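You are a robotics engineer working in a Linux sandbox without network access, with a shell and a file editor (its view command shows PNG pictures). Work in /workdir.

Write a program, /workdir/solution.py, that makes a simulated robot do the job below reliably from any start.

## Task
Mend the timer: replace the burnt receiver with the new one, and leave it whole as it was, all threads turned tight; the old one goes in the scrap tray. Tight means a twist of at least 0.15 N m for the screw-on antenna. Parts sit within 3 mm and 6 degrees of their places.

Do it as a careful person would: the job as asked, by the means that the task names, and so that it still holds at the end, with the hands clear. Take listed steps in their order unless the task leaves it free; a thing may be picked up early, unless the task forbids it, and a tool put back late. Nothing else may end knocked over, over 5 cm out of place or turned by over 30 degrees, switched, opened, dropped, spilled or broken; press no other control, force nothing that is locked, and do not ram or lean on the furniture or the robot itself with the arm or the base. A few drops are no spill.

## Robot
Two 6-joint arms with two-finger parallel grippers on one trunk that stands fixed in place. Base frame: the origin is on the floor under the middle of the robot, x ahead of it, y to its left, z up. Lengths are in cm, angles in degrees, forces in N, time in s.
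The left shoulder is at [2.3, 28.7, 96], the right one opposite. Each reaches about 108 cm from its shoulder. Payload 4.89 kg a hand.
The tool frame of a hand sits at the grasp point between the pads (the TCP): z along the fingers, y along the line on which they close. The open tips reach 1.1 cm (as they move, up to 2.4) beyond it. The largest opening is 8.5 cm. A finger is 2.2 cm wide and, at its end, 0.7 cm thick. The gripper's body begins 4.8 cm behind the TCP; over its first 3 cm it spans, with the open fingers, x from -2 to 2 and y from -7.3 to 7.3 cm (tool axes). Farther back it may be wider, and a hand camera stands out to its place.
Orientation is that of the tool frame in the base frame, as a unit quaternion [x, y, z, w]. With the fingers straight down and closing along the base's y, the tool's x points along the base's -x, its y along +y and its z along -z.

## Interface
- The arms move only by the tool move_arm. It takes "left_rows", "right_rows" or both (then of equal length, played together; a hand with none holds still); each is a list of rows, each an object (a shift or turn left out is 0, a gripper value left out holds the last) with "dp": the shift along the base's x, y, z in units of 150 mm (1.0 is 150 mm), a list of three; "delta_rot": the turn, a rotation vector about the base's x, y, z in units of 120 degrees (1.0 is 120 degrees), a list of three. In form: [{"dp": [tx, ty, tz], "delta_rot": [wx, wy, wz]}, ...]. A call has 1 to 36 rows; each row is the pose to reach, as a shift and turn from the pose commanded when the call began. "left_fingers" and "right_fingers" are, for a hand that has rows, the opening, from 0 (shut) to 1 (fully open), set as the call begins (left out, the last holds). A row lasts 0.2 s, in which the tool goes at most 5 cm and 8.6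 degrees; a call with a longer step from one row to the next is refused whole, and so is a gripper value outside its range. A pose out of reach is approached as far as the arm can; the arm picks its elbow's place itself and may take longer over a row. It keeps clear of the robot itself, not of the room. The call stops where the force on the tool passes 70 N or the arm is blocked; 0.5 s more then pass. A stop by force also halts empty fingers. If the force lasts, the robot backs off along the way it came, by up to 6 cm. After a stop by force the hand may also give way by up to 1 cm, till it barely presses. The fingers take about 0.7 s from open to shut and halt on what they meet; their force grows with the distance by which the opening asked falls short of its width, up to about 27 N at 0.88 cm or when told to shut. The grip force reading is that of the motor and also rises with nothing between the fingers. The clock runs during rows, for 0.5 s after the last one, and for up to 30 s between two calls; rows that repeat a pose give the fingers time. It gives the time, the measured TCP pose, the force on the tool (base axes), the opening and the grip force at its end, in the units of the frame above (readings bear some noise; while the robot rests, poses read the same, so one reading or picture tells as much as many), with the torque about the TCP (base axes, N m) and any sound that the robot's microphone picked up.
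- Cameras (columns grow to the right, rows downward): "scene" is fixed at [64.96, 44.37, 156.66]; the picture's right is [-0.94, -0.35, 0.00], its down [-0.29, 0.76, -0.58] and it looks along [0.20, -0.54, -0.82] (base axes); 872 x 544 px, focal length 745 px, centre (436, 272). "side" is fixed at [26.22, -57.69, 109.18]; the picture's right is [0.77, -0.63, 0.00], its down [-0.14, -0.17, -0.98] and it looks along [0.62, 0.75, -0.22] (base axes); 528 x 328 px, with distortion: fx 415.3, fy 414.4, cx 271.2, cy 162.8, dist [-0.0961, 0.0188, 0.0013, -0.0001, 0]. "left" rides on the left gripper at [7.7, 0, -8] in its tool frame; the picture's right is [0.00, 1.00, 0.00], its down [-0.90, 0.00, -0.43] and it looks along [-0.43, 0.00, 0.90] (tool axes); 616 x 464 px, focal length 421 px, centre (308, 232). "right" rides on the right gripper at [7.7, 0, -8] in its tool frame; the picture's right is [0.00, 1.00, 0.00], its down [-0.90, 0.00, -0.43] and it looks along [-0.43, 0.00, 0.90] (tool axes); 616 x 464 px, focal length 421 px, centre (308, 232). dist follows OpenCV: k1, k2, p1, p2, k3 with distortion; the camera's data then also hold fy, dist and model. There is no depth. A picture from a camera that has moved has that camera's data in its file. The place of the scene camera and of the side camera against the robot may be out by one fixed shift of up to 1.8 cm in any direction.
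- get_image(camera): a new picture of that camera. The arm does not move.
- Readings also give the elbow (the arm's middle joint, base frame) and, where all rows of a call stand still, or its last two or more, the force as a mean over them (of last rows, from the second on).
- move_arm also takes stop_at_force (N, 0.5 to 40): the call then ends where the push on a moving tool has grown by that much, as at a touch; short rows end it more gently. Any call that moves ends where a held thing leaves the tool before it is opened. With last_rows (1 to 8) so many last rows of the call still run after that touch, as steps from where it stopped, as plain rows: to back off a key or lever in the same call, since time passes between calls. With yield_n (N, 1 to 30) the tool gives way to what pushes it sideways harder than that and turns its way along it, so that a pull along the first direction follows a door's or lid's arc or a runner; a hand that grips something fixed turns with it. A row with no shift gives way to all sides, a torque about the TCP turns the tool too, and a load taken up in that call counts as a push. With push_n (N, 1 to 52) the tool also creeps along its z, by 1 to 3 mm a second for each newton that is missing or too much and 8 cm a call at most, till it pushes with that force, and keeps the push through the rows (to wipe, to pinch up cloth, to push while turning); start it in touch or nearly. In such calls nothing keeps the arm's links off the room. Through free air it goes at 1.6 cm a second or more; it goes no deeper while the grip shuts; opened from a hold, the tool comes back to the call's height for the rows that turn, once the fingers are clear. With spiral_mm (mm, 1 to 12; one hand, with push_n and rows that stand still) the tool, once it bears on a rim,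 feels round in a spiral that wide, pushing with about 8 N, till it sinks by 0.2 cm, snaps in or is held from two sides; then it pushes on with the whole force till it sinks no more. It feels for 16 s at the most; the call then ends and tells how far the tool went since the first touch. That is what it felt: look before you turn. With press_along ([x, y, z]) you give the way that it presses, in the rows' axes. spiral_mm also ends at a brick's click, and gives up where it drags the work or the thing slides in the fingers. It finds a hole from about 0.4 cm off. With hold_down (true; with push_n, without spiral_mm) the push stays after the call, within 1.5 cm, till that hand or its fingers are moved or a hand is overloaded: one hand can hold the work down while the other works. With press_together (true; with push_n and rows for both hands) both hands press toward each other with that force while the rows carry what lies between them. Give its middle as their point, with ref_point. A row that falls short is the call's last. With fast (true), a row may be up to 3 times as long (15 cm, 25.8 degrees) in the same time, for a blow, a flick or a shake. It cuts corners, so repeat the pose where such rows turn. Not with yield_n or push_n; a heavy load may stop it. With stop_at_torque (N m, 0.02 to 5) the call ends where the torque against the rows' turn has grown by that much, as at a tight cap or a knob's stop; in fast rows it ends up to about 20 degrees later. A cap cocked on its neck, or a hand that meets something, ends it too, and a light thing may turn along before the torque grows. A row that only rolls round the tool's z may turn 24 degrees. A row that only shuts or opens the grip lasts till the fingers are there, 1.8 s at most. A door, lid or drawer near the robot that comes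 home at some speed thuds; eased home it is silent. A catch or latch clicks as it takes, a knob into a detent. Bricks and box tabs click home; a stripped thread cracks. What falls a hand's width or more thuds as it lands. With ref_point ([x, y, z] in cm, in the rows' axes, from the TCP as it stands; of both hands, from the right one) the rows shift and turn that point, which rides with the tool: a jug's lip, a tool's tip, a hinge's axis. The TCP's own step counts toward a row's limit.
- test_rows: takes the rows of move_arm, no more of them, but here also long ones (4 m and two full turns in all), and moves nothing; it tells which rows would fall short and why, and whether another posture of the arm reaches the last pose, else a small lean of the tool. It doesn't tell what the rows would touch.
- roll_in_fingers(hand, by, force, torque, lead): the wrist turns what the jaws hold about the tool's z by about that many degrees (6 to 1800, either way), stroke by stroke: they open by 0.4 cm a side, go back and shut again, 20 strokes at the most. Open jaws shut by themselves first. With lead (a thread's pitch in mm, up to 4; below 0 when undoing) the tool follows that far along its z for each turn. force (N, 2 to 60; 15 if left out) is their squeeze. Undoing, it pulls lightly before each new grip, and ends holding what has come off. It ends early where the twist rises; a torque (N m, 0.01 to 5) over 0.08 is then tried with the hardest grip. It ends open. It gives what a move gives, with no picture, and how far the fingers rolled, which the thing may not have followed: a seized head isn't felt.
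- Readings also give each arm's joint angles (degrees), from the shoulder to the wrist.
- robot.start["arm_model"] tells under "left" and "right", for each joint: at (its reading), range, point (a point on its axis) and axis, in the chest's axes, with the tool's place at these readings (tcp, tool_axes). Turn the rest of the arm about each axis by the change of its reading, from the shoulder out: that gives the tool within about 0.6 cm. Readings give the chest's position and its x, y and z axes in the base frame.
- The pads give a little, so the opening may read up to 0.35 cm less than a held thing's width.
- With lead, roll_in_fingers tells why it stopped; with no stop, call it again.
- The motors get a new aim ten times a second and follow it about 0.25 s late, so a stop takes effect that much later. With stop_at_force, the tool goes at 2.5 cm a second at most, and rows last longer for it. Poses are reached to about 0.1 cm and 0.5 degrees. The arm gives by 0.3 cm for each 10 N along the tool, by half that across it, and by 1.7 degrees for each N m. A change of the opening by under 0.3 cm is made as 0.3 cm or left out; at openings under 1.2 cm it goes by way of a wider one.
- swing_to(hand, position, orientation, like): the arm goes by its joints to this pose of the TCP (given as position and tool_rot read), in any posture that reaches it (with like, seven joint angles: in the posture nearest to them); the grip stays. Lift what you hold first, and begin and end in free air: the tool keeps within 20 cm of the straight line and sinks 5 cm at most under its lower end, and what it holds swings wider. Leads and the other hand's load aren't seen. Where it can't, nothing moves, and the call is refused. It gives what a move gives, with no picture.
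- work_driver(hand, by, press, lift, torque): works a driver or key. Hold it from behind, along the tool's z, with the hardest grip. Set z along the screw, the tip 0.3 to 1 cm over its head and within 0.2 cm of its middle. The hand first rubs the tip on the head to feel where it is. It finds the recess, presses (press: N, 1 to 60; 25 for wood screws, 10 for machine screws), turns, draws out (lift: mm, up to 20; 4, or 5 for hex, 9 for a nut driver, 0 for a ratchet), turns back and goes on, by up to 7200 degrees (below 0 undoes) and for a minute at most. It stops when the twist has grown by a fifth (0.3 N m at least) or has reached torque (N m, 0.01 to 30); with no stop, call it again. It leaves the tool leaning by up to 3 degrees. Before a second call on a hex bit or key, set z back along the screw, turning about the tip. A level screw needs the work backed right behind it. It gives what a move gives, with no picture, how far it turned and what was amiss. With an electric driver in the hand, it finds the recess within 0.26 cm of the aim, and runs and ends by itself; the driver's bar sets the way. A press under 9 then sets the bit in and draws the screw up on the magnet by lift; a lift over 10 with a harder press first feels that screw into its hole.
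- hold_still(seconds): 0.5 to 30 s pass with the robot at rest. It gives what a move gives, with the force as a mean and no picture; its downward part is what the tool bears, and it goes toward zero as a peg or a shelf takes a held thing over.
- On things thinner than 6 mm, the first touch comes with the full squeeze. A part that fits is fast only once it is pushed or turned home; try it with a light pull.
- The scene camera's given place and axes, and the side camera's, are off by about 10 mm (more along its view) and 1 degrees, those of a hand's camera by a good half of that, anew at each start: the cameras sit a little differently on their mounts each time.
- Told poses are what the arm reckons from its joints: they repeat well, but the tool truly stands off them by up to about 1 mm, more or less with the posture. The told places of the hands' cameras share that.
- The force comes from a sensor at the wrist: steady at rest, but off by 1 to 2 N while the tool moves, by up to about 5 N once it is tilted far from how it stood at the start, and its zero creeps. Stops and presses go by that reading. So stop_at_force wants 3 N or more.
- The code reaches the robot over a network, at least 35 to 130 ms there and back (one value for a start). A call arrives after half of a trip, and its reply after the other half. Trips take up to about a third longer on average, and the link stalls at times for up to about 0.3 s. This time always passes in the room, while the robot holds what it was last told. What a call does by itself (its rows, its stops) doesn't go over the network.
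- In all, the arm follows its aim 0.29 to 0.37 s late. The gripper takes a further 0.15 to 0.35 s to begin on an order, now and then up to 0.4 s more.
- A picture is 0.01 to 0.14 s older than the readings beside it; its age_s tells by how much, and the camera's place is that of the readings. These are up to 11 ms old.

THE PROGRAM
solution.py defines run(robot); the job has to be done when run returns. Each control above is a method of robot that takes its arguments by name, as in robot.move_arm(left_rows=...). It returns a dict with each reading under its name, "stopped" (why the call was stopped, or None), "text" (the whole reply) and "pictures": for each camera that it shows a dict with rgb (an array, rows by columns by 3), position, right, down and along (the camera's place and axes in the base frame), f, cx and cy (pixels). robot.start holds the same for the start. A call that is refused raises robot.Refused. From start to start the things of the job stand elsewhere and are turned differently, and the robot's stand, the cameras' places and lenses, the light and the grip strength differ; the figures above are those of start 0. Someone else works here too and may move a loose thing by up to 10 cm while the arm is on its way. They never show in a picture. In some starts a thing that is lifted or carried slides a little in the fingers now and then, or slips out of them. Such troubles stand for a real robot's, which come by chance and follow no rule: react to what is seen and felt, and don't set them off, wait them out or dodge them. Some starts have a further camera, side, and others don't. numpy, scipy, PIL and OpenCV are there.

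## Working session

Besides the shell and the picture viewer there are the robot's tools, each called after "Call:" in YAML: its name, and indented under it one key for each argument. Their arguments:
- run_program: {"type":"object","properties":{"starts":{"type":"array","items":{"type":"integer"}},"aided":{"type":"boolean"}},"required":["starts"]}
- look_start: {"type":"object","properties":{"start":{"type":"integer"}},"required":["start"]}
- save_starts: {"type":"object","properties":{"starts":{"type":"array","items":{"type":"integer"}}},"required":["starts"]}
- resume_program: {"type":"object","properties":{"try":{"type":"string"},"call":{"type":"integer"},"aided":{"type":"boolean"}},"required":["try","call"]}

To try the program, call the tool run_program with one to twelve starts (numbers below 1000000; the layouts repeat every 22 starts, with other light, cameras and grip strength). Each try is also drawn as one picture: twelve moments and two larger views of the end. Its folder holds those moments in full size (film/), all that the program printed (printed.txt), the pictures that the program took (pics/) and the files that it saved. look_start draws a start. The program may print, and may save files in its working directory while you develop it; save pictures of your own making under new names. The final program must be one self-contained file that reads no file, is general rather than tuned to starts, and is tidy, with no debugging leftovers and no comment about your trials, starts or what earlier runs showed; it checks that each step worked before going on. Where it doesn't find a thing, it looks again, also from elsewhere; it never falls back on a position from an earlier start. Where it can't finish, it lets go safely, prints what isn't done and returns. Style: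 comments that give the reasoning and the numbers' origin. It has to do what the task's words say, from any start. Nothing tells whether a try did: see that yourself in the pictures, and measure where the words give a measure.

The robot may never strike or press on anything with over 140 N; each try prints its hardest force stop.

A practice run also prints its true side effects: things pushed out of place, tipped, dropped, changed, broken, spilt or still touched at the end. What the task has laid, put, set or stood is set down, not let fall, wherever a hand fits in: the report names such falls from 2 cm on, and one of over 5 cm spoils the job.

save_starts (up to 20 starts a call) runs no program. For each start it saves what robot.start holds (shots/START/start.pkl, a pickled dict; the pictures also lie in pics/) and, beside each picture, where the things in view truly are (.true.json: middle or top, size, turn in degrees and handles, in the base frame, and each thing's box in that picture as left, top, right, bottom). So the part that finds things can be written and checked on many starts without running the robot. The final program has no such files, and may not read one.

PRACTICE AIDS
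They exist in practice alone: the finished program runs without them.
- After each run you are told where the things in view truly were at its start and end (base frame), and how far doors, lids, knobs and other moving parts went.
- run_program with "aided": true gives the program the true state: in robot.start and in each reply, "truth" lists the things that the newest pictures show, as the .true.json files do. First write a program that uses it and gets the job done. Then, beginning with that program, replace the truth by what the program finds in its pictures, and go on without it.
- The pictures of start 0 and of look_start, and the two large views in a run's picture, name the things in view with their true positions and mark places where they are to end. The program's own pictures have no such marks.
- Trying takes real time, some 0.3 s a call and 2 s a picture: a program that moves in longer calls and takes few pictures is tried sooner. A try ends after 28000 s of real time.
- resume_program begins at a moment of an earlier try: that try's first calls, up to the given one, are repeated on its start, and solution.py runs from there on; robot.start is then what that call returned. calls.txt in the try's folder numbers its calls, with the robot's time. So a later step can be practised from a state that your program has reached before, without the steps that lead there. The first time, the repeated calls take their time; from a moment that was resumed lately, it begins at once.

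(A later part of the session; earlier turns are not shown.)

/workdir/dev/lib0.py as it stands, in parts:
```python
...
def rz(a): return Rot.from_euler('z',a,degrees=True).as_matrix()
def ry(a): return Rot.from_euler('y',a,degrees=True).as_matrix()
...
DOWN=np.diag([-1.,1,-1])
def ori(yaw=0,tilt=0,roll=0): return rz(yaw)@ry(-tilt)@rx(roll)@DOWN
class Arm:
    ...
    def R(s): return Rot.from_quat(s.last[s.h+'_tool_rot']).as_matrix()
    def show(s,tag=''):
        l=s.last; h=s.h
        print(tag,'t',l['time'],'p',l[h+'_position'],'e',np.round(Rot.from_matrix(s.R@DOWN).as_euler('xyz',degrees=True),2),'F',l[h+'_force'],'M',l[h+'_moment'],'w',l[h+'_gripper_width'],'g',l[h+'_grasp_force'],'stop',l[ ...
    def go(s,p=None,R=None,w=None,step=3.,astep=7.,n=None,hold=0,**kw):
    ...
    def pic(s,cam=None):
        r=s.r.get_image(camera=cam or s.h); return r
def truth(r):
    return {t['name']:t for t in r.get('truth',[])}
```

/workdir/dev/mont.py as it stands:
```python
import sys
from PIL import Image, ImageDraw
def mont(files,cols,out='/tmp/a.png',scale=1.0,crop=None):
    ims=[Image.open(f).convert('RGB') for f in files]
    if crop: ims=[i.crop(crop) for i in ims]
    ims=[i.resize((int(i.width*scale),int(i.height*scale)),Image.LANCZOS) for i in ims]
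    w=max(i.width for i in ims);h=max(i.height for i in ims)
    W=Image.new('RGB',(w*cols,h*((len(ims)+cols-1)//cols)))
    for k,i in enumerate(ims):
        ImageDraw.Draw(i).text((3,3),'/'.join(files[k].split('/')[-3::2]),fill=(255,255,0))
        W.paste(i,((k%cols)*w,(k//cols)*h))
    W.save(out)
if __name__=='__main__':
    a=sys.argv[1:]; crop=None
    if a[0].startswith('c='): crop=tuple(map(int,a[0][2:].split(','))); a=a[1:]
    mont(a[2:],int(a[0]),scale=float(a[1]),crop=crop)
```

View /tmp/a.png

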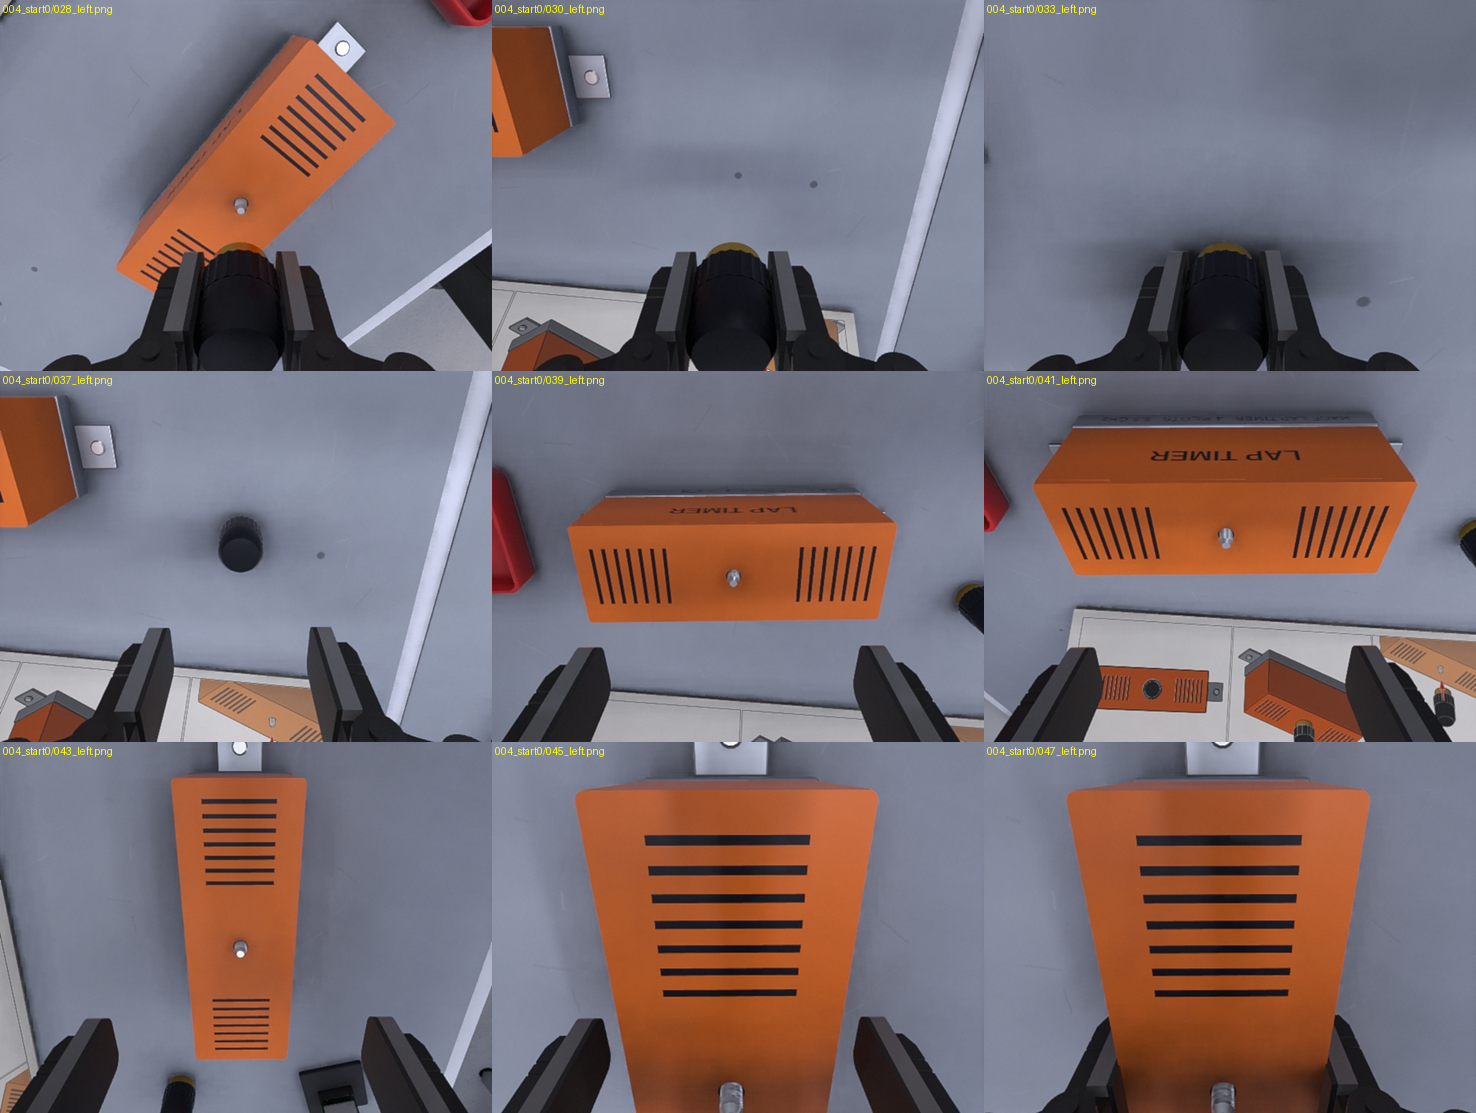

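View /tmp/b.png

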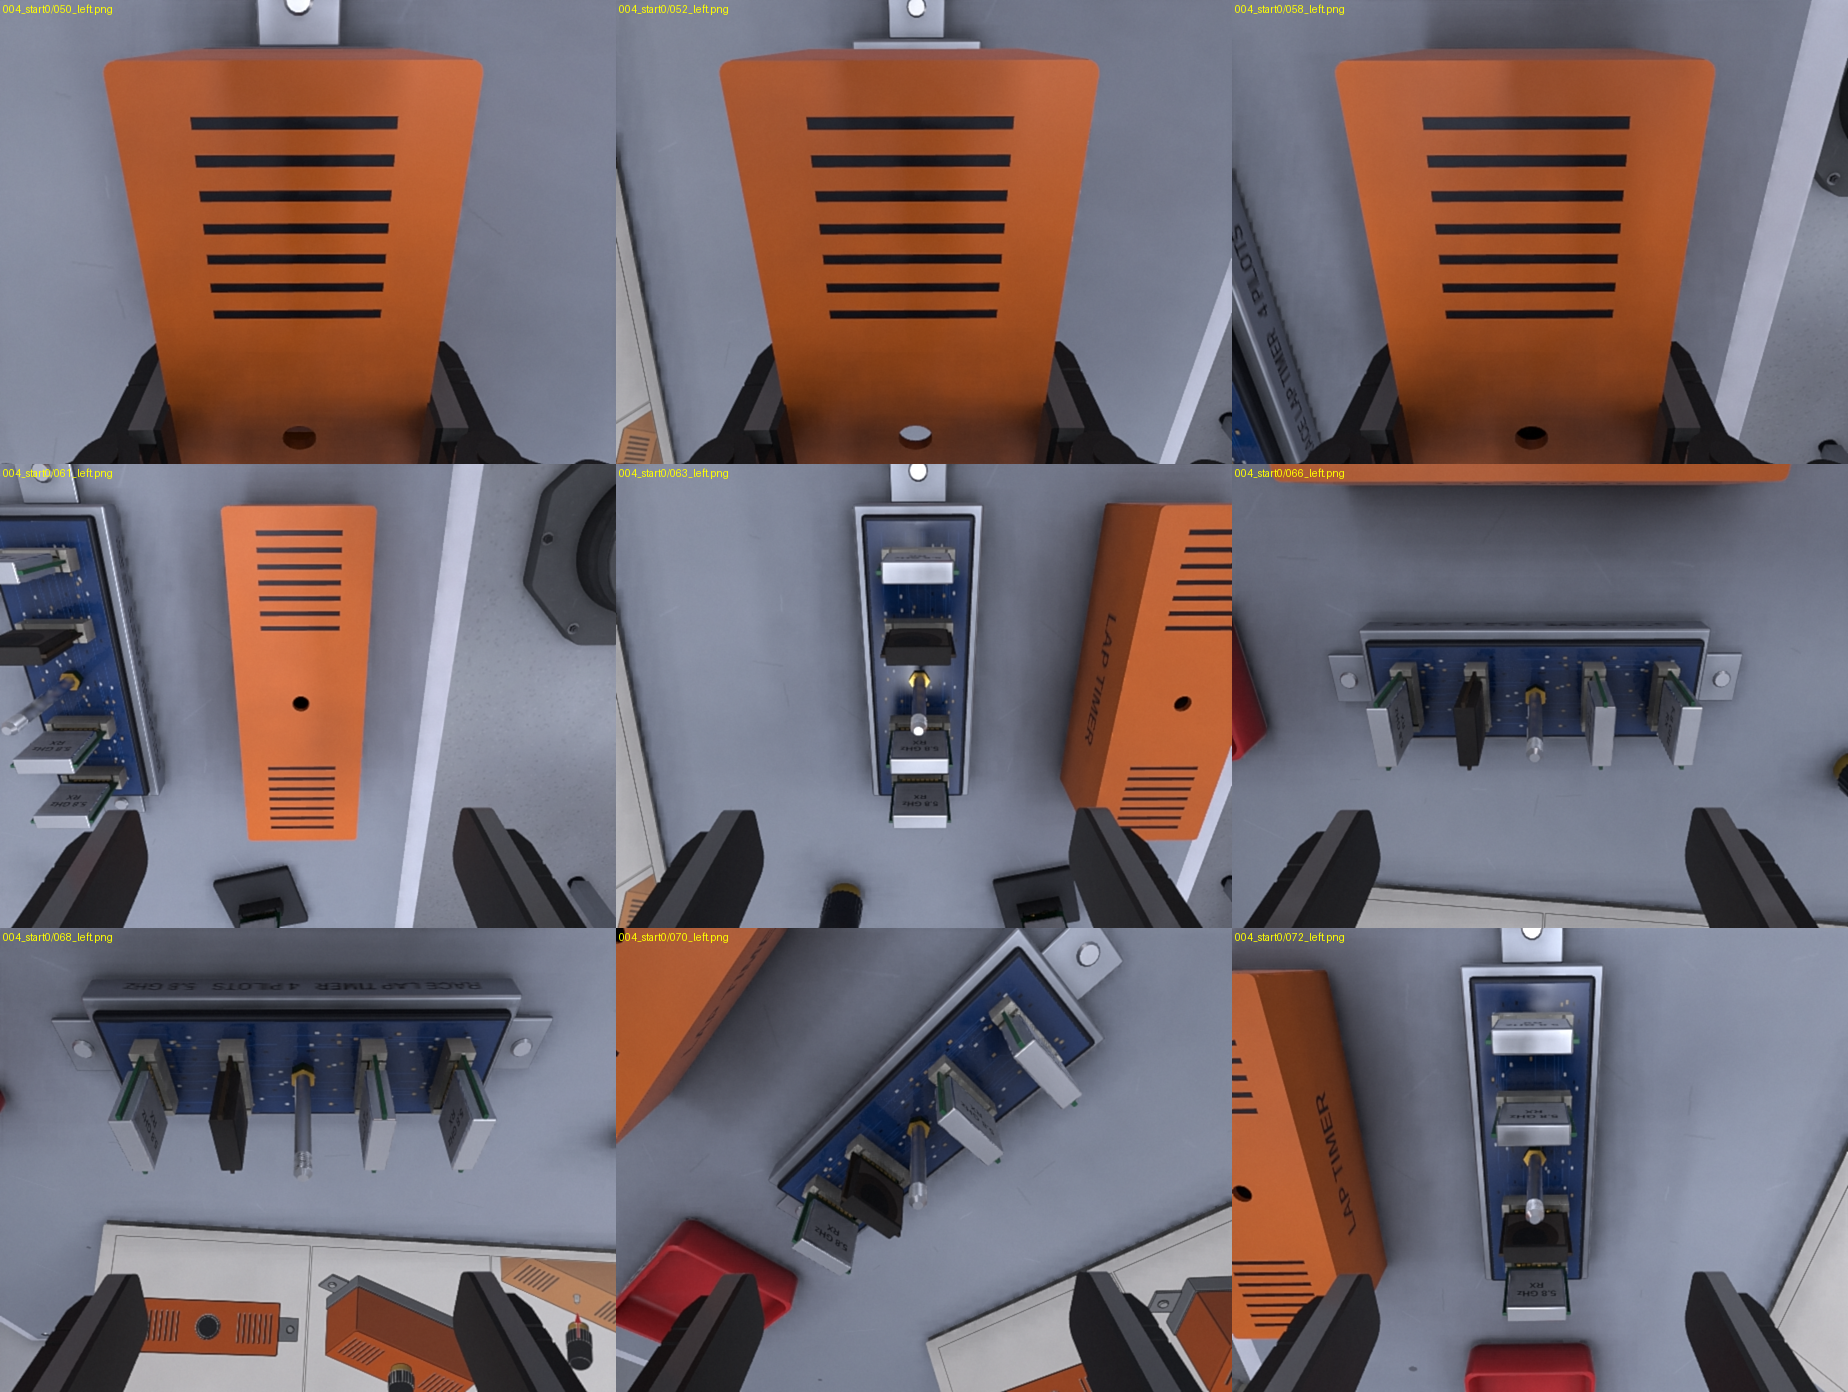

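```bash
cd /workdir; tail -3 runs/004_start0/calls.txt; sed -i "s/,'stop',l\['stopped'\],{k:v.*/,'stop',(l['stopped'] or '')[:90],{k:v for k,v in l.items() if not k.startswith(('left','right','chest','stopped')) and k not in('time','text','pictures','truth','stopped','arm_model')})/" dev/lib0.py; cat > dev/e3.py <<'EOF'
def T(r,n):
    print('   ',[(t['name'],t['centre'],t['yaw'],t['tilt']) for t in r['truth'] if n in t['name'] and 'centre' in t])
def run(robot):
    A=Arm(robot,'left')
    A.go([82.5,-2.6,85],ori(0,15),w=1.8,hold=3); A.show(); A.pic()
    A.go([82.5-0.3,-2.6,80.6],stop_at_force=4,step=1); A.show('down'); A.pic()
    A.go(w=0,hold=6); A.show('grip'); A.pic()
    p=A.p
    for k in range(8):
        A.last=robot.move_arm(left_rows=[{'dp':[0,0,0.2/15]}]); A.show('pull')
    r=A.pic(); T(r,'burnt')
    A.go(A.p+[0,0,4]); r=A.pic(); T(r,'burnt')
    A.go([82,-10,88],ori(0,15)); r=A.pic();
    A.go([82,-19,84],ori(0,25)); A.show(); r=A.pic();
    A.go([82,-19,77],stop_at_force=3,step=0.5); A.show('tray'); r=A.pic(); T(r,'burnt')
    A.go(w=3,hold=5); A.go(A.p+[0,0,8]); r=A.pic(); T(r,'burnt')
    A.go([82.5,-2.6,86],ori(0,15)); A.pic()
    A.go([82.5,-2.6,83],ori(0,0)); A.pic()
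    A.go([74.1,18.4,86],ori(15,15),w=1.8); A.pic()
    d=rz(15)@np.array([-0.3,0,0])
    A.go(np.array([74.1,18.4,79.2])+d,stop_at_force=4,step=1); A.show('down'); A.pic()
    A.go(w=0,hold=6); A.show('grip'); A.pic()
    for k in range(6):
        A.last=robot.move_arm(left_rows=[{'dp':[0,0,0.2/15]}]); A.show('pull')
    A.go(A.p+[0,0,6]);r=A.pic(); T(r,'holder'); T(r,'receiver')
    A.go([82.5-0.3,-2.6,86],ori(0,15)); A.pic()
    A.go([82.5-0.3,-2.6,82]); A.pic()
    for k in range(14):
        A.last=robot.move_arm(left_rows=[{'dp':[0,0,-0.15/15]}]); A.show('push')
        if A.last['left_force'][2]>25: break
    r=A.pic(); T(r,'receiver')
EOF
cat dev/lib0.py dev/e3.py > solution.py
```

```text
62 268.6 s get_image
63 271.7 s move_arm
64 271.8 s get_image
```

Call:
resume_program:
  try: "004_start0"
  call: 63
  aided: true

```text
start 0: the program ran to its end; ended at 336 s after 63 calls; force stops 0; side effects: timer card3 is still touched; picture: runs/005_start0/film.png
truly, at the start (base frame, cm): timer cover middle [82.5, 0.0, 78.0], turned -90.0 degrees; receiver middle [74.1, 18.4, 76.7], turned -75.0 degrees; screw-on antenna middle [82.5, 0.0, 82.6], turned -90.0 degrees; scrap tray top [82.0, -19.0, 74.4], turned -90.0 degrees; card holder middle [74.1, 18.4, 74.7], turned -75.0 degrees
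truly, at the end (base frame, cm): timer cover middle [71.0, 0.0, 76.6], turned -90.0 degrees; receiver middle [82.5, 5.8, 78.1], turned -90.0 degrees; receiver middle [82.5, 2.6, 78.1], turned -90.0 degrees; receiver middle [82.5, -2.6, 78.1], turned -90.0 degrees; receiver middle [82.5, -5.8, 78.1], turned -90.0 degrees; screw-on antenna middle [88.0, 17.9, 76.0], turned -78.0 degrees; burnt receiver middle [83.0, -19.7, 74.8], turned -118.0 degrees; scrap tray top [82.0, -19.0, 74.4], turned -90.0 degrees; scrap tray middle [82.0, -19.0, 75.2], turned -90.0 degrees; card holder middle [74.1, 18.4, 74.7], turned -75.0 degrees; lap timer leaflet middle [108.8, 6.0, 87.3], turned -97.0 degrees
 -0.01, 0.04] w 0.82 g 26.5 stop  {}
pull t 316.8 p [73.81, 18.26, 80.0] e [  0.26 -14.98  14.8 ] F [0.5, 0.5, -0.3] M [-0.06, 0.06, 0.03] w 0.82 g 26.2 stop  {}
pull t 317.7 p [73.81, 18.24, 80.18] e [  0.24 -14.98  14.92] F [0.1, 0.0, -0.2] M [-0.01, -0.02, 0.04] w 0.82 g 22.9 stop  {}
pull t 318.6 p [73.81, 18.25, 80.39] e [  0.26 -14.98  14.8 ] F [0.0, -0.1, -0.2] M [0.0, -0.02, 0.04] w 0.82 g 26.6 stop  {}
    [('card holder', [74.1, 18.4, 74.7], -75.0, 0)]
    [('receiver', [82.5, 5.8, 78.1], -90.0, 0), ('receiver', [74.1, 18.3, 83.9], -75.0, 1)]
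push t 324.2 p [82.24, -2.61, 81.87] e [ -0.15 -14.93   0.25] F [0.1, 0.4, 0.5] M [-0.06, 0.03, 0.01] w 0.82 g 27.1 stop  {}
push t 325.1 p [82.21, -2.62, 81.63] e [ -0.15 -14.93   0.25] F [0.1, 0.4, 0.6] M [-0.08, 0.0, 0.02] w 0.82 g 26.6 stop  {}
push t 326.0 p [82.22, -2.61, 81.57] e [ -0.15 -14.93   0.25] F [-0.1, 0.1, 0.9] M [-0.04, 0.0, 0.01] w 0.82 g 26.8 stop  {}
push t 326.9 p [82.24, -2.59, 81.41] e [ -0.03 -14.93   0.24] F [0.1, 0.5, 0.3] M [0.0, -0.01, 0.02] w 0.82 g 26.6 stop  {}
push t 327.9 p [82.23, -2.59, 81.31] e [ -0.03 -14.93   0.24] F [-0.5, 0.2, 1.4] M [0.0, -0.05, 0.04] w 0.82 g 26.3 stop  {}
push t 328.8 p [82.21, -2.56, 81.18] e [ -0.03 -14.93   0.24] F [0.0, 0.3, 2.9] M [-0.02, -0.01, 0.03] w 0.82 g 26.8 stop  {}
push t 329.6 p [82.21, -2.56, 81.14] e [ -0.03 -14.95   0.24] F [-0.3, 0.0, 4.5] M [0.05, 0.0, 0.05] w 0.82 g 26.9 stop  {}
push t 330.6 p [82.22, -2.59, 81.12] e [ -0.03 -14.95   0.24] F [-0.5, 0.3, 6.3] M [0.04, 0.02, 0.04] w 0.82 g 26.5 stop  {}
push t 331.5 p [82.22, -2.57, 80.98] e [ -0.03 -14.95   0.24] F [-0.4, 0.5, 7.2] M [0.01, 0.02, 0.04] w 0.82 g 27.0 stop  {}
push t 332.4 p [82.22, -2.57, 80.93] e [ -0.03 -14.95   0.24] F [-0.9, 0.5, 9.1] M [0.05, 0.02, 0.06] w 0.82 g 26.5 stop  {}
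push t 333.3 p [82.25, -2.58, 80.69] e [ -0.03 -15.06   0.24] F [-0.1, 0.5, 7.7] M [0.03, 0.06, 0.05] w 0.82 g 27.0 stop  {'heard': 'snap'}
push t 334.2 p [82.25, -2.56, 80.6] e [ -0.03 -15.06   0.24] F [-0.5, 0.7, 9.2] M [0.02, 0.08, 0.05] w 0.82 g 27.0 stop  {}
push t 335.1 p [82.25, -2.56, 80.6] e [ -0.03 -15.06   0.24] F [-0.5, 0.6, 10.3] M [0.07, 0.15, 0.07] w 0.82 g 27.1 stop  {}
push t 336.0 p [82.25, -2.56, 80.6] e [ -0.05 -15.06   0.35] F [-1.8, 1.3, 13.7] M [0.06, 0.12, 0.06] w 0.82 g 27.1 stop  {}
    [('receiver', [82.5, 5.8, 78.1], -90.0, 0), ('receiver', [82.5, 2.6, 78.1], -90.0, 0), ('receiver', [82.5, -2.6, 78.1], -90.0, 0), ('receiver', [82.5, -5.8, 78.1], -90.0, 0)]
```

```bash
cd /workdir/runs/005_start0; head -32 printed.txt | cut -c1-200; tail -2 calls.txt; cd /workdir; F=($(ls runs/005_start0/pics/*_left.png)); echo ${#F[@]}; python3 dev/mont.py 4 0.75 ${F[@]: -18}
```

```text
 t 273.9 p [82.48, -2.51, 84.99] e [ -0.38 -15.06   0.28] F [0.0, 0.5, 0.3] M [-0.09, 0.02, 0.0] w 1.8 g 0.0 stop  {}
down t 276.5 p [82.25, -2.59, 80.57] e [ -0.38 -15.06   0.28] F [0.3, 0.4, 0.7] M [-0.05, 0.07, 0.04] w 1.8 g 0.1 stop  {}
grip t 279.1 p [82.25, -2.56, 80.57] e [ -0.27 -15.06   0.27] F [0.6, 1.2, 0.7] M [0.07, 0.06, 0.05] w 0.82 g 27.0 stop  {}
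pull t 280.0 p [82.26, -2.57, 80.58] e [ -0.15 -14.82   0.25] F [-0.4, 2.7, -3.1] M [0.1, 0.03, 0.06] w 0.82 g 26.9 stop  {}
pull t 280.9 p [82.27, -2.58, 80.58] e [ -0.15 -14.7    0.25] F [0.4, 2.6, -6.7] M [0.12, 0.11, 0.05] w 0.82 g 27.2 stop  {}
pull t 282.8 p [82.25, -2.58, 81.16] e [ -0.13 -15.06   0.13] F [0.1, 3.2, 2.6] M [0.14, -0.04, 0.05] w 0.82 g 26.2 stop  {'heard': 'pop'}
pull t 283.7 p [82.2, -2.59, 81.28] e [ -0.15 -14.93   0.25] F [-0.6, 3.2, -0.2] M [0.08, 0.0, 0.03] w 0.82 g 26.8 stop  {}
pull t 285.5 p [82.19, -2.6, 81.58] e [ -0.38 -14.93   0.28] F [0.1, 0.3, 0.1] M [-0.04, -0.01, 0.01] w 0.82 g 26.8 stop  {}
pull t 286.4 p [82.23, -2.6, 81.78] e [ -0.38 -15.06   0.28] F [0.0, 0.4, -0.1] M [-0.08, -0.02, -0.01] w 0.82 g 26.4 stop  {}
pull t 287.3 p [82.2, -2.58, 82.0] e [ -0.38 -15.06   0.28] F [-0.2, 0.5, -0.1] M [-0.08, -0.05, 0.0] w 0.82 g 26.5 stop  {}
pull t 288.2 p [82.21, -2.59, 82.19] e [ -0.38 -14.93   0.28] F [0.1, -0.1, 0.1] M [0.02, 0.01, 0.02] w 0.82 g 27.3 stop  {}
    [('burnt receiver', [82.5, -2.6, 79.7], -90.0, 0)]
    [('burnt receiver', [82.5, -2.7, 83.8], -90.0, 0)]
 t 293.2 p [82.01, -19.02, 84.01] e [ -0.03 -24.71   0.12] F [0.0, 0.1, 0.6] M [-0.02, 0.01, 0.02] w 0.82 g 26.8 stop  {}
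tray t 296.5 p [82.02, -19.0, 78.82] e [ -0.05 -24.82   0.25] F [-0.1, 0.1, 1.9] M [-0.02, -0.03, 0.04] w 0.82 g 26.9 stop stopped in row 13 (left hand): the force on the tool changed by as much as wa
    [('burnt receiver', [82.7, -19.0, 76.5], -90.0, 10)]
    [('burnt receiver', [83.0, -19.7, 74.8], -118.0, 90)]
down t 310.6 p [73.8, 18.24, 79.19] e [  0.24 -14.98  14.92] F [0.6, 0.2, 0.2] M [-0.05, 0.07, 0.01] w 1.8 g 0.1 stop  {}
grip t 313.1 p [73.82, 18.27, 79.2] e [  0.24 -14.98  14.92] F [0.1, 0.7, 0.7] M [-0.09, -0.01, -0.01] w 0.82 g 26.7 stop  {}
pull t 314.1 p [73.81, 18.28, 79.41] e [  0.26 -14.98  14.8 ] F [0.0, 0.4, -0.7] M [-0.06, -0.04, 0.01] w 0.82 g 27.2 stop  {}
pull t 315.0 p [73.81, 18.24, 79.58] e [  0.26 -14.98  14.8 ] F [0.1, 0.5, -0.5] M [-0.08, 0.01, 0.01] w 0.82 g 27.0 stop  {}
pull t 315.9 p [73.81, 18.23, 79.79] e [  0.26 -14.98  14.8 ] F [0.1, 0.0, -0.6] M [-0.03, -0.01, 0.04] w 0.82 g 26.5 stop  {}
pull t 316.8 p [73.81, 18.26, 80.0] e [  0.26 -14.98  14.8 ] F [0.5, 0.5, -0.3] M [-0.06, 0.06, 0.03] w 0.82 g 26.2 stop  {}
pull t 317.7 p [73.81, 18.24, 80.18] e [  0.24 -14.98  14.92] F [0.1, 0.0, -0.2] M [-0.01, -0.02, 0.04] w 0.82 g 22.9 stop  {}
pull t 318.6 p [73.81, 18.25, 80.39] e [  0.26 -14.98  14.8 ] F [0.0, -0.1, -0.2] M [0.0, -0.02, 0.04] w 0.82 g 26.6 stop  {}
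    [('card holder', [74.1, 18.4, 74.7], -75.0, 0)]
    [('receiver', [82.5, 5.8, 78.1], -90.0, 0), ('receiver', [74.1, 18.3, 83.9], -75.0, 1)]
push t 324.2 p [82.24, -2.61, 81.87] e [ -0.15 -14.93   0.25] F [0.1, 0.4, 0.5] M [-0.06, 0.03, 0.01] w 0.82 g 27.1 stop  {}
push t 325.1 p [82.21, -2.62, 81.63] e [ -0.15 -14.93   0.25] F [0.1, 0.4, 0.6] M [-0.08, 0.0, 0.02] w 0.82 g 26.6 stop  {}
push t 326.0 p [82.22, -2.61, 81.57] e [ -0.15 -14.93   0.25] F [-0.1, 0.1, 0.9] M [-0.04, 0.0, 0.01] w 0.82 g 26.8 stop  {}
push t 326.9 p [82.24, -2.59, 81.41] e [ -0.03 -14.93   0.24] F [0.1, 0.5, 0.3] M [0.0, -0.01, 0.02] w 0.82 g 26.6 stop  {}
push t 327.9 p [82.23, -2.59, 81.31] e [ -0.03 -14.93   0.24] F [-0.5, 0.2, 1.4] M [0.0, -0.05, 0.04] w 0.82 g 26.3 stop  {}
125 336.0 s move_arm
126 336.0 s get_image
18
```

View /tmp/a.png

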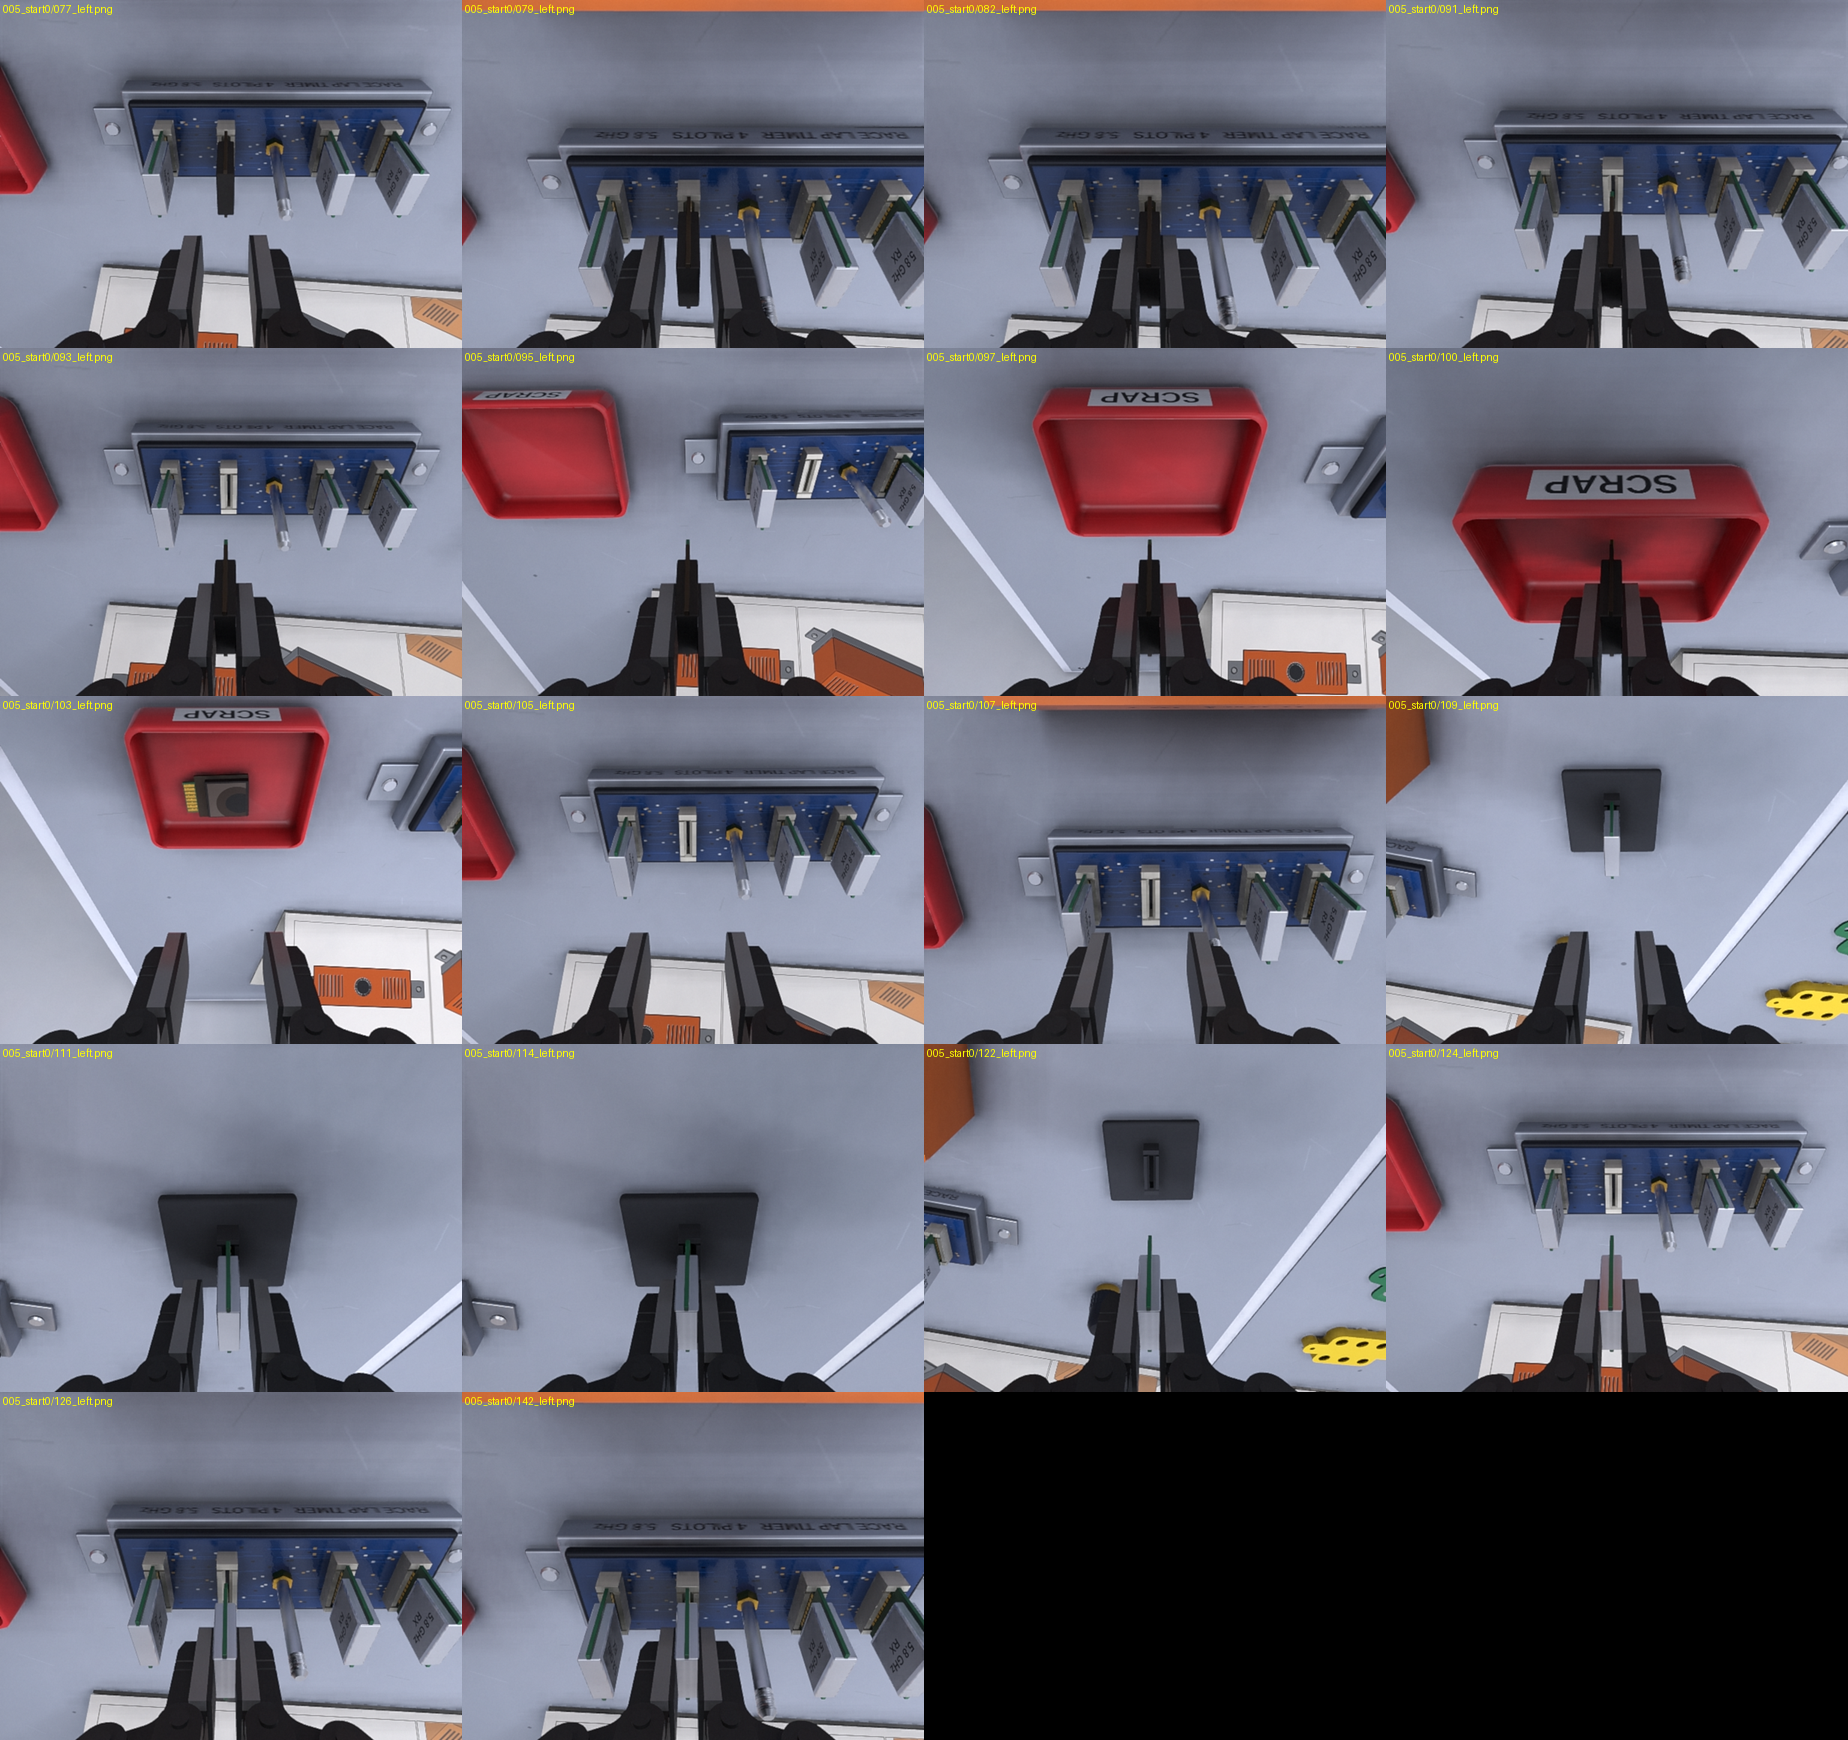

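```bash
cd /workdir; cat > dev/e4.py <<'EOF'
def T(r,n):
    print('   ',[(t['name'],t['centre'],t['yaw'],t['tilt']) for t in r['truth'] if n in t['name'] and 'centre' in t])
def run(robot):
    A=Arm(robot,'left')
    A.go(A.p,w=1.8,hold=4); A.show('open')
    A.go(A.p+[0,0,8]); r=A.pic(); T(r,'receiver')
    A.go([71,0,88],ori(90),w=8.5); A.pic()
    A.go([71,0,78.1]); A.go(w=0,hold=5); A.show('grip'); A.pic()
    A.go([71,0,87.5]); A.go([82.5,0,87.5]); r=A.pic(); T(r,'cover')
    A.go([82.5,0,79.0],stop_at_force=4,step=0.5); A.show('down'); r=A.pic(); T(r,'cover')
    A.go(w=8.5,hold=4); A.go([82.5,0,88]); r=A.pic(); T(r,'cover')
    A.go([88,17.9,88],ori(0),w=5); A.pic(); A.go([88,17.9,76.7]); A.go(w=0,hold=5); A.show('grip'); A.pic()
    A.go([88,17.9,87]); A.go([82.5,0,87]); r=A.pic(); T(r,'ante')
    A.go([82.5,0,85]); r=A.pic(); T(r,'ante')
    A.go([82.5,0,83],stop_at_force=3,step=0.3); A.show('down'); r=A.pic(); T(r,'ante')
    for i in range(5):
        A.last=r=robot.roll_in_fingers(hand='left',by=1500,lead=1.0,force=25,torque=0.25); A.show('roll'); print(r['text'].split('\n')[-4:])
        r=A.pic(); T(r,'ante')
        if A.last['stopped']: break
EOF
cat dev/lib0.py dev/e4.py > solution.py
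```

```text
(no output)
```

Call:
resume_program:
  try: "005_start0"
  call: 125
  aided: true

```text
start 0: the program ran to its end; ended at 541 s after 34 calls; force stops 0; side effects: none; picture: runs/006_start0/film.png
truly, at the start (base frame, cm): timer cover middle [82.5, 0.0, 78.0], turned -90.0 degrees; receiver middle [74.1, 18.4, 76.7], turned -75.0 degrees; screw-on antenna middle [82.5, 0.0, 82.6], turned -90.0 degrees; scrap tray top [82.0, -19.0, 74.4], turned -90.0 degrees; card holder middle [74.1, 18.4, 74.7], turned -75.0 degrees
truly, at the end (base frame, cm): timer cover middle [82.5, 0.0, 78.0], turned -90.0 degrees; receiver middle [82.5, 5.8, 78.1], turned -90.0 degrees; receiver middle [82.5, 2.6, 78.1], turned -90.0 degrees; receiver middle [82.5, -2.6, 78.1], turned -90.0 degrees; receiver middle [82.5, -5.8, 78.1], turned -90.0 degrees; screw-on antenna middle [82.5, 0.0, 82.6], turned -108.0 degrees; burnt receiver middle [83.2, -19.9, 74.8], turned -73.0 degrees; scrap tray top [82.0, -19.0, 74.4], turned -90.0 degrees; scrap tray middle [82.0, -19.0, 75.2], turned -90.0 degrees; card holder middle [74.1, 18.4, 74.7], turned -75.0 degrees; lap timer leaflet middle [108.8, 6.0, 87.3], turned -97.0 degrees; knurled nut middle [72.0, 42.7, 74.6], turned -90.0 degrees
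336.4 p [82.26, -2.56, 80.91] e [ -0.15 -15.29   0.25] F [0.1, 0.1, 0.7] M [-0.03, 0.03, 0.03] w 1.8 g 0.0 stop  {}
    [('receiver', [82.5, 5.8, 78.1], -90.0, 0), ('receiver', [82.5, 2.6, 78.1], -90.0, 0), ('receiver', [82.5, -2.6, 78.1], -90.0, 0), ('receiver', [82.5, -5.8, 78.1], -90.0, 0), ('burnt receiver', [83.2, -19.9, 74.8], -73.0, 90)]
grip t 345.2 p [70.99, 0.0, 78.1] e [-0.16  0.32 89.84] F [0.7, 0.1, 0.3] M [0.03, 0.13, 0.01] w 5.61 g 26.9 stop  {}
    [('timer cover', [82.4, 0.0, 86.0], -90.0, 0)]
down t 352.3 p [82.55, 0.03, 79.95] e [-0.24  0.4  89.84] F [-0.1, 0.4, -0.7] M [-0.06, 0.08, 0.04] w 5.61 g 27.0 stop stopped in row 17 (left hand): the force on the tool changed by as much as was asked; the  {}
    [('timer cover', [82.5, 0.0, 78.2], -90.0, 0)]
    [('timer cover', [82.5, 0.0, 78.0], -90.0, 0)]
grip t 363.4 p [87.99, 17.92, 76.64] e [-0.   -0.11  0.11] F [0.3, 0.2, 0.5] M [-0.04, 0.06, 0.02] w 2.72 g 27.2 stop  {}
    [('screw-on antenna', [82.5, -0.1, 86.4], -78.0, 0)]
    [('screw-on antenna', [82.5, -0.1, 84.3], -78.0, 0)]
down t 371.0 p [82.49, 0.03, 83.65] e [ 0.11 -0.11  0.11] F [0.9, 0.2, 0.6] M [0.01, 0.14, 0.01] w 2.72 g 26.8 stop stopped in row 7 (left hand): the force on the tool changed by as much as was asked; the c {}
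    [('screw-on antenna', [82.5, 0.0, 83.1], -78.0, 0)]
roll t 439.5 p [82.5, 0.0, 83.46] e [  -0.44    0.27 -170.36] F [0.4, 0.5, 0.5] M [-0.05, 0.05, 0.03] w 4.08 g 0.1 stop  {'fingers rolled': 1070.0, 'strokes': 7}
['chest position: [-0.0, -0.0, 95.99]', 'chest axes: [[1.0, 0.0, 0.0], [0.0, 1.0, 0.0], [0.0, 0.0, 1.0]]', 'fingers rolled: 1070.0', 'strokes: 7']
    [('screw-on antenna', [82.5, 0.0, 82.9], -69.0, 0)]
roll t 505.0 p [82.47, 0.02, 83.3] e [   0.55   -0.28 -170.36] F [0.4, 0.5, 0.3] M [-0.07, 0.05, 0.02] w 4.11 g 0.0 stop  {'fingers rolled': 900.0, 'strokes': 6}
['chest position: [-0.0, -0.0, 95.99]', 'chest axes: [[1.0, 0.0, 0.0], [0.0, 1.0, 0.0], [0.0, 0.0, 1.0]]', 'fingers rolled: 900.0', 'strokes: 6']
    [('screw-on antenna', [82.5, 0.0, 82.7], 111.0, 0)]
roll t 540.7 p [82.53, 0.0, 83.36] e [ -0.14  -0.39 -28.82] F [0.4, 0.7, 0.6] M [-0.11, 0.05, 0.01] w 4.11 g 0.1 stop the twist at the wrist rose to the torque asked for {'fingers rolled': 201.0, 'strokes': 4}
['chest axes: [[1.0, 0.0, 0.0], [0.0, 1.0, 0.0], [0.0, 0.0, 1.0]]', 'fingers rolled: 201.0', 'strokes: 4', 'stopped: the twist at the wrist rose to the torque asked for']
    [('screw-on antenna', [82.5, 0.0, 82.6], -108.0, 0)]
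```

```bash
cd /workdir; python3 - <<'EOF'
import pickle,numpy as np
from scipy.spatial.transform import Rotation as Rot
np.set_printoptions(precision=3,suppress=True)
for s in range(0,8):
    d=pickle.load(open(f'shots/{s}/start.pkl','rb'))
    for h in('left','right'):
        p=d['pictures'][h]; R=Rot.from_quat(d[h+'_tool_rot']).as_matrix()
        C=np.c_[p['right'],p['down'],p['along']]
        print(s,h,R.T@(p['position']-d[h+'_position']),(R.T@C).T.ravel(),p['f'],p['cx'],p['cy'],p.get('dist'))
EOF
cat > dev/e5.py <<'EOF'
def run(robot):
    A=Arm(robot,'left')
    A.go([80,5,95],ori(0)); A.show()
    for z in (90,87,85,84,83.2):
      for t in (0,1,2):
        d=np.array([87.5,0,z])-A.p; R=rz(-19)@ry(-t)@rz(19)@DOWN; rv=Rot.from_matrix(R@A.R.T).as_rotvec(degrees=True)
        r=robot.test_rows(left_rows=[{'dp':list(d/15),'delta_rot':list(rv/120)}]); print(z,t,r['text'])
    print(r)
    A.go([87.5,0,89],rz(-19)@ry(-8)@rz(19)@DOWN,w=4.5); A.show(); print(A.last['left_joint angles'])
    A.go([87.5,0,83.2],rz(-19)@ry(-3)@rz(19)@DOWN,step=1); A.show(); print(A.last['left_joint angles'])
    for t in (2,1.5,1,0.5,0):
        A.go([87.5,0,83.2],rz(-19)@ry(-t)@rz(19)@DOWN,hold=2); A.show(t); print(A.last['left_joint angles'])
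    A.go([87.5,0,83.2],rz(-19)@ry(-1.5)@rz(19)@DOWN,hold=2); A.show()
    for i in range(4):
        A.last=r=robot.roll_in_fingers(hand='left',by=-1080,lead=-1.0,force=25); A.show();print(A.last['left_joint angles'])
        r=A.pic(); print(truth(r).get('screw-on antenna'))
        if A.last['stopped'] : break
EOF
cat dev/lib0.py dev/e5.py > solution.py
```

```text
0 left [ 7.62 -0.04 -8.02] [-0.001  1.     0.001 -0.903 -0.    -0.429 -0.429 -0.001  0.903] 421.3 308.0 232.0 None
0 right [ 7.7  -0.07 -7.99] [-0.002  1.     0.001 -0.903 -0.002 -0.43  -0.43  -0.001  0.903] 421.3 308.0 232.0 None
1 left [ 7.76  0.07 -8.  ] [ 0.001  1.    -0.001 -0.903  0.001 -0.43  -0.43   0.001  0.903] 421.3 308.0 232.0 None
1 right [ 7.65  0.03 -7.98] [ 0.001  1.    -0.001 -0.903  0.    -0.43  -0.43   0.001  0.903] 421.3 308.0 232.0 None
2 left [ 7.594 -0.11  -8.015] [ 0.     1.     0.    -0.902  0.    -0.431 -0.431  0.     0.902] 421.3 308.0 232.0 None
2 right [ 7.75 -0.03 -8.01] [ 0.001  1.     0.    -0.902  0.001 -0.432 -0.432  0.     0.902] 421.3 308.0 232.0 None
3 left [ 7.64 -0.08 -8.01] [-0.     1.    -0.001 -0.902 -0.001 -0.432 -0.432  0.001  0.902] 421.3 308.0 232.0 None
3 right [ 7.72  -0.024 -8.02 ] [ 0.001  1.     0.    -0.902  0.001 -0.431 -0.431  0.     0.902] 421.3 308.0 232.0 None
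4 left [ 7.67 -0.1  -8.01] [ 0.     1.    -0.    -0.903 -0.    -0.43  -0.43   0.     0.903] 421.3 308.0 232.0 None
4 right [ 7.73  0.   -8.  ] [ 0.     1.     0.    -0.903  0.    -0.43  -0.43  -0.     0.903] 421.3 308.0 232.0 None
5 left [ 7.604 -0.03  -8.025] [-0.002  1.    -0.001 -0.903 -0.002 -0.43  -0.43  -0.     0.903] 421.3 308.0 232.0 None
5 right [ 7.7  -0.06 -8.03] [-0.001  1.    -0.001 -0.902 -0.001 -0.43  -0.43   0.     0.902] 421.3 308.0 232.0 None
6 left [ 7.624  0.031 -8.015] [ 0.     1.    -0.001 -0.902 -0.    -0.432 -0.432  0.001  0.902] 421.3 308.0 232.0 None
6 right [ 7.66 -0.04 -7.94] [-0.     1.    -0.002 -0.902 -0.001 -0.431 -0.431  0.001  0.902] 421.3 308.0 232.0 None
7 left [ 7.64 -0.08 -8.04] [ 0.001  1.     0.001 -0.903  0.001 -0.43  -0.43  -0.     0.903] 421.3 308.0 232.0 None
7 right [ 7.754 -0.034 -8.026] [-0.     1.     0.    -0.902 -0.    -0.431 -0.431 -0.     0.902] 421.3 308.0 232.0 None
```

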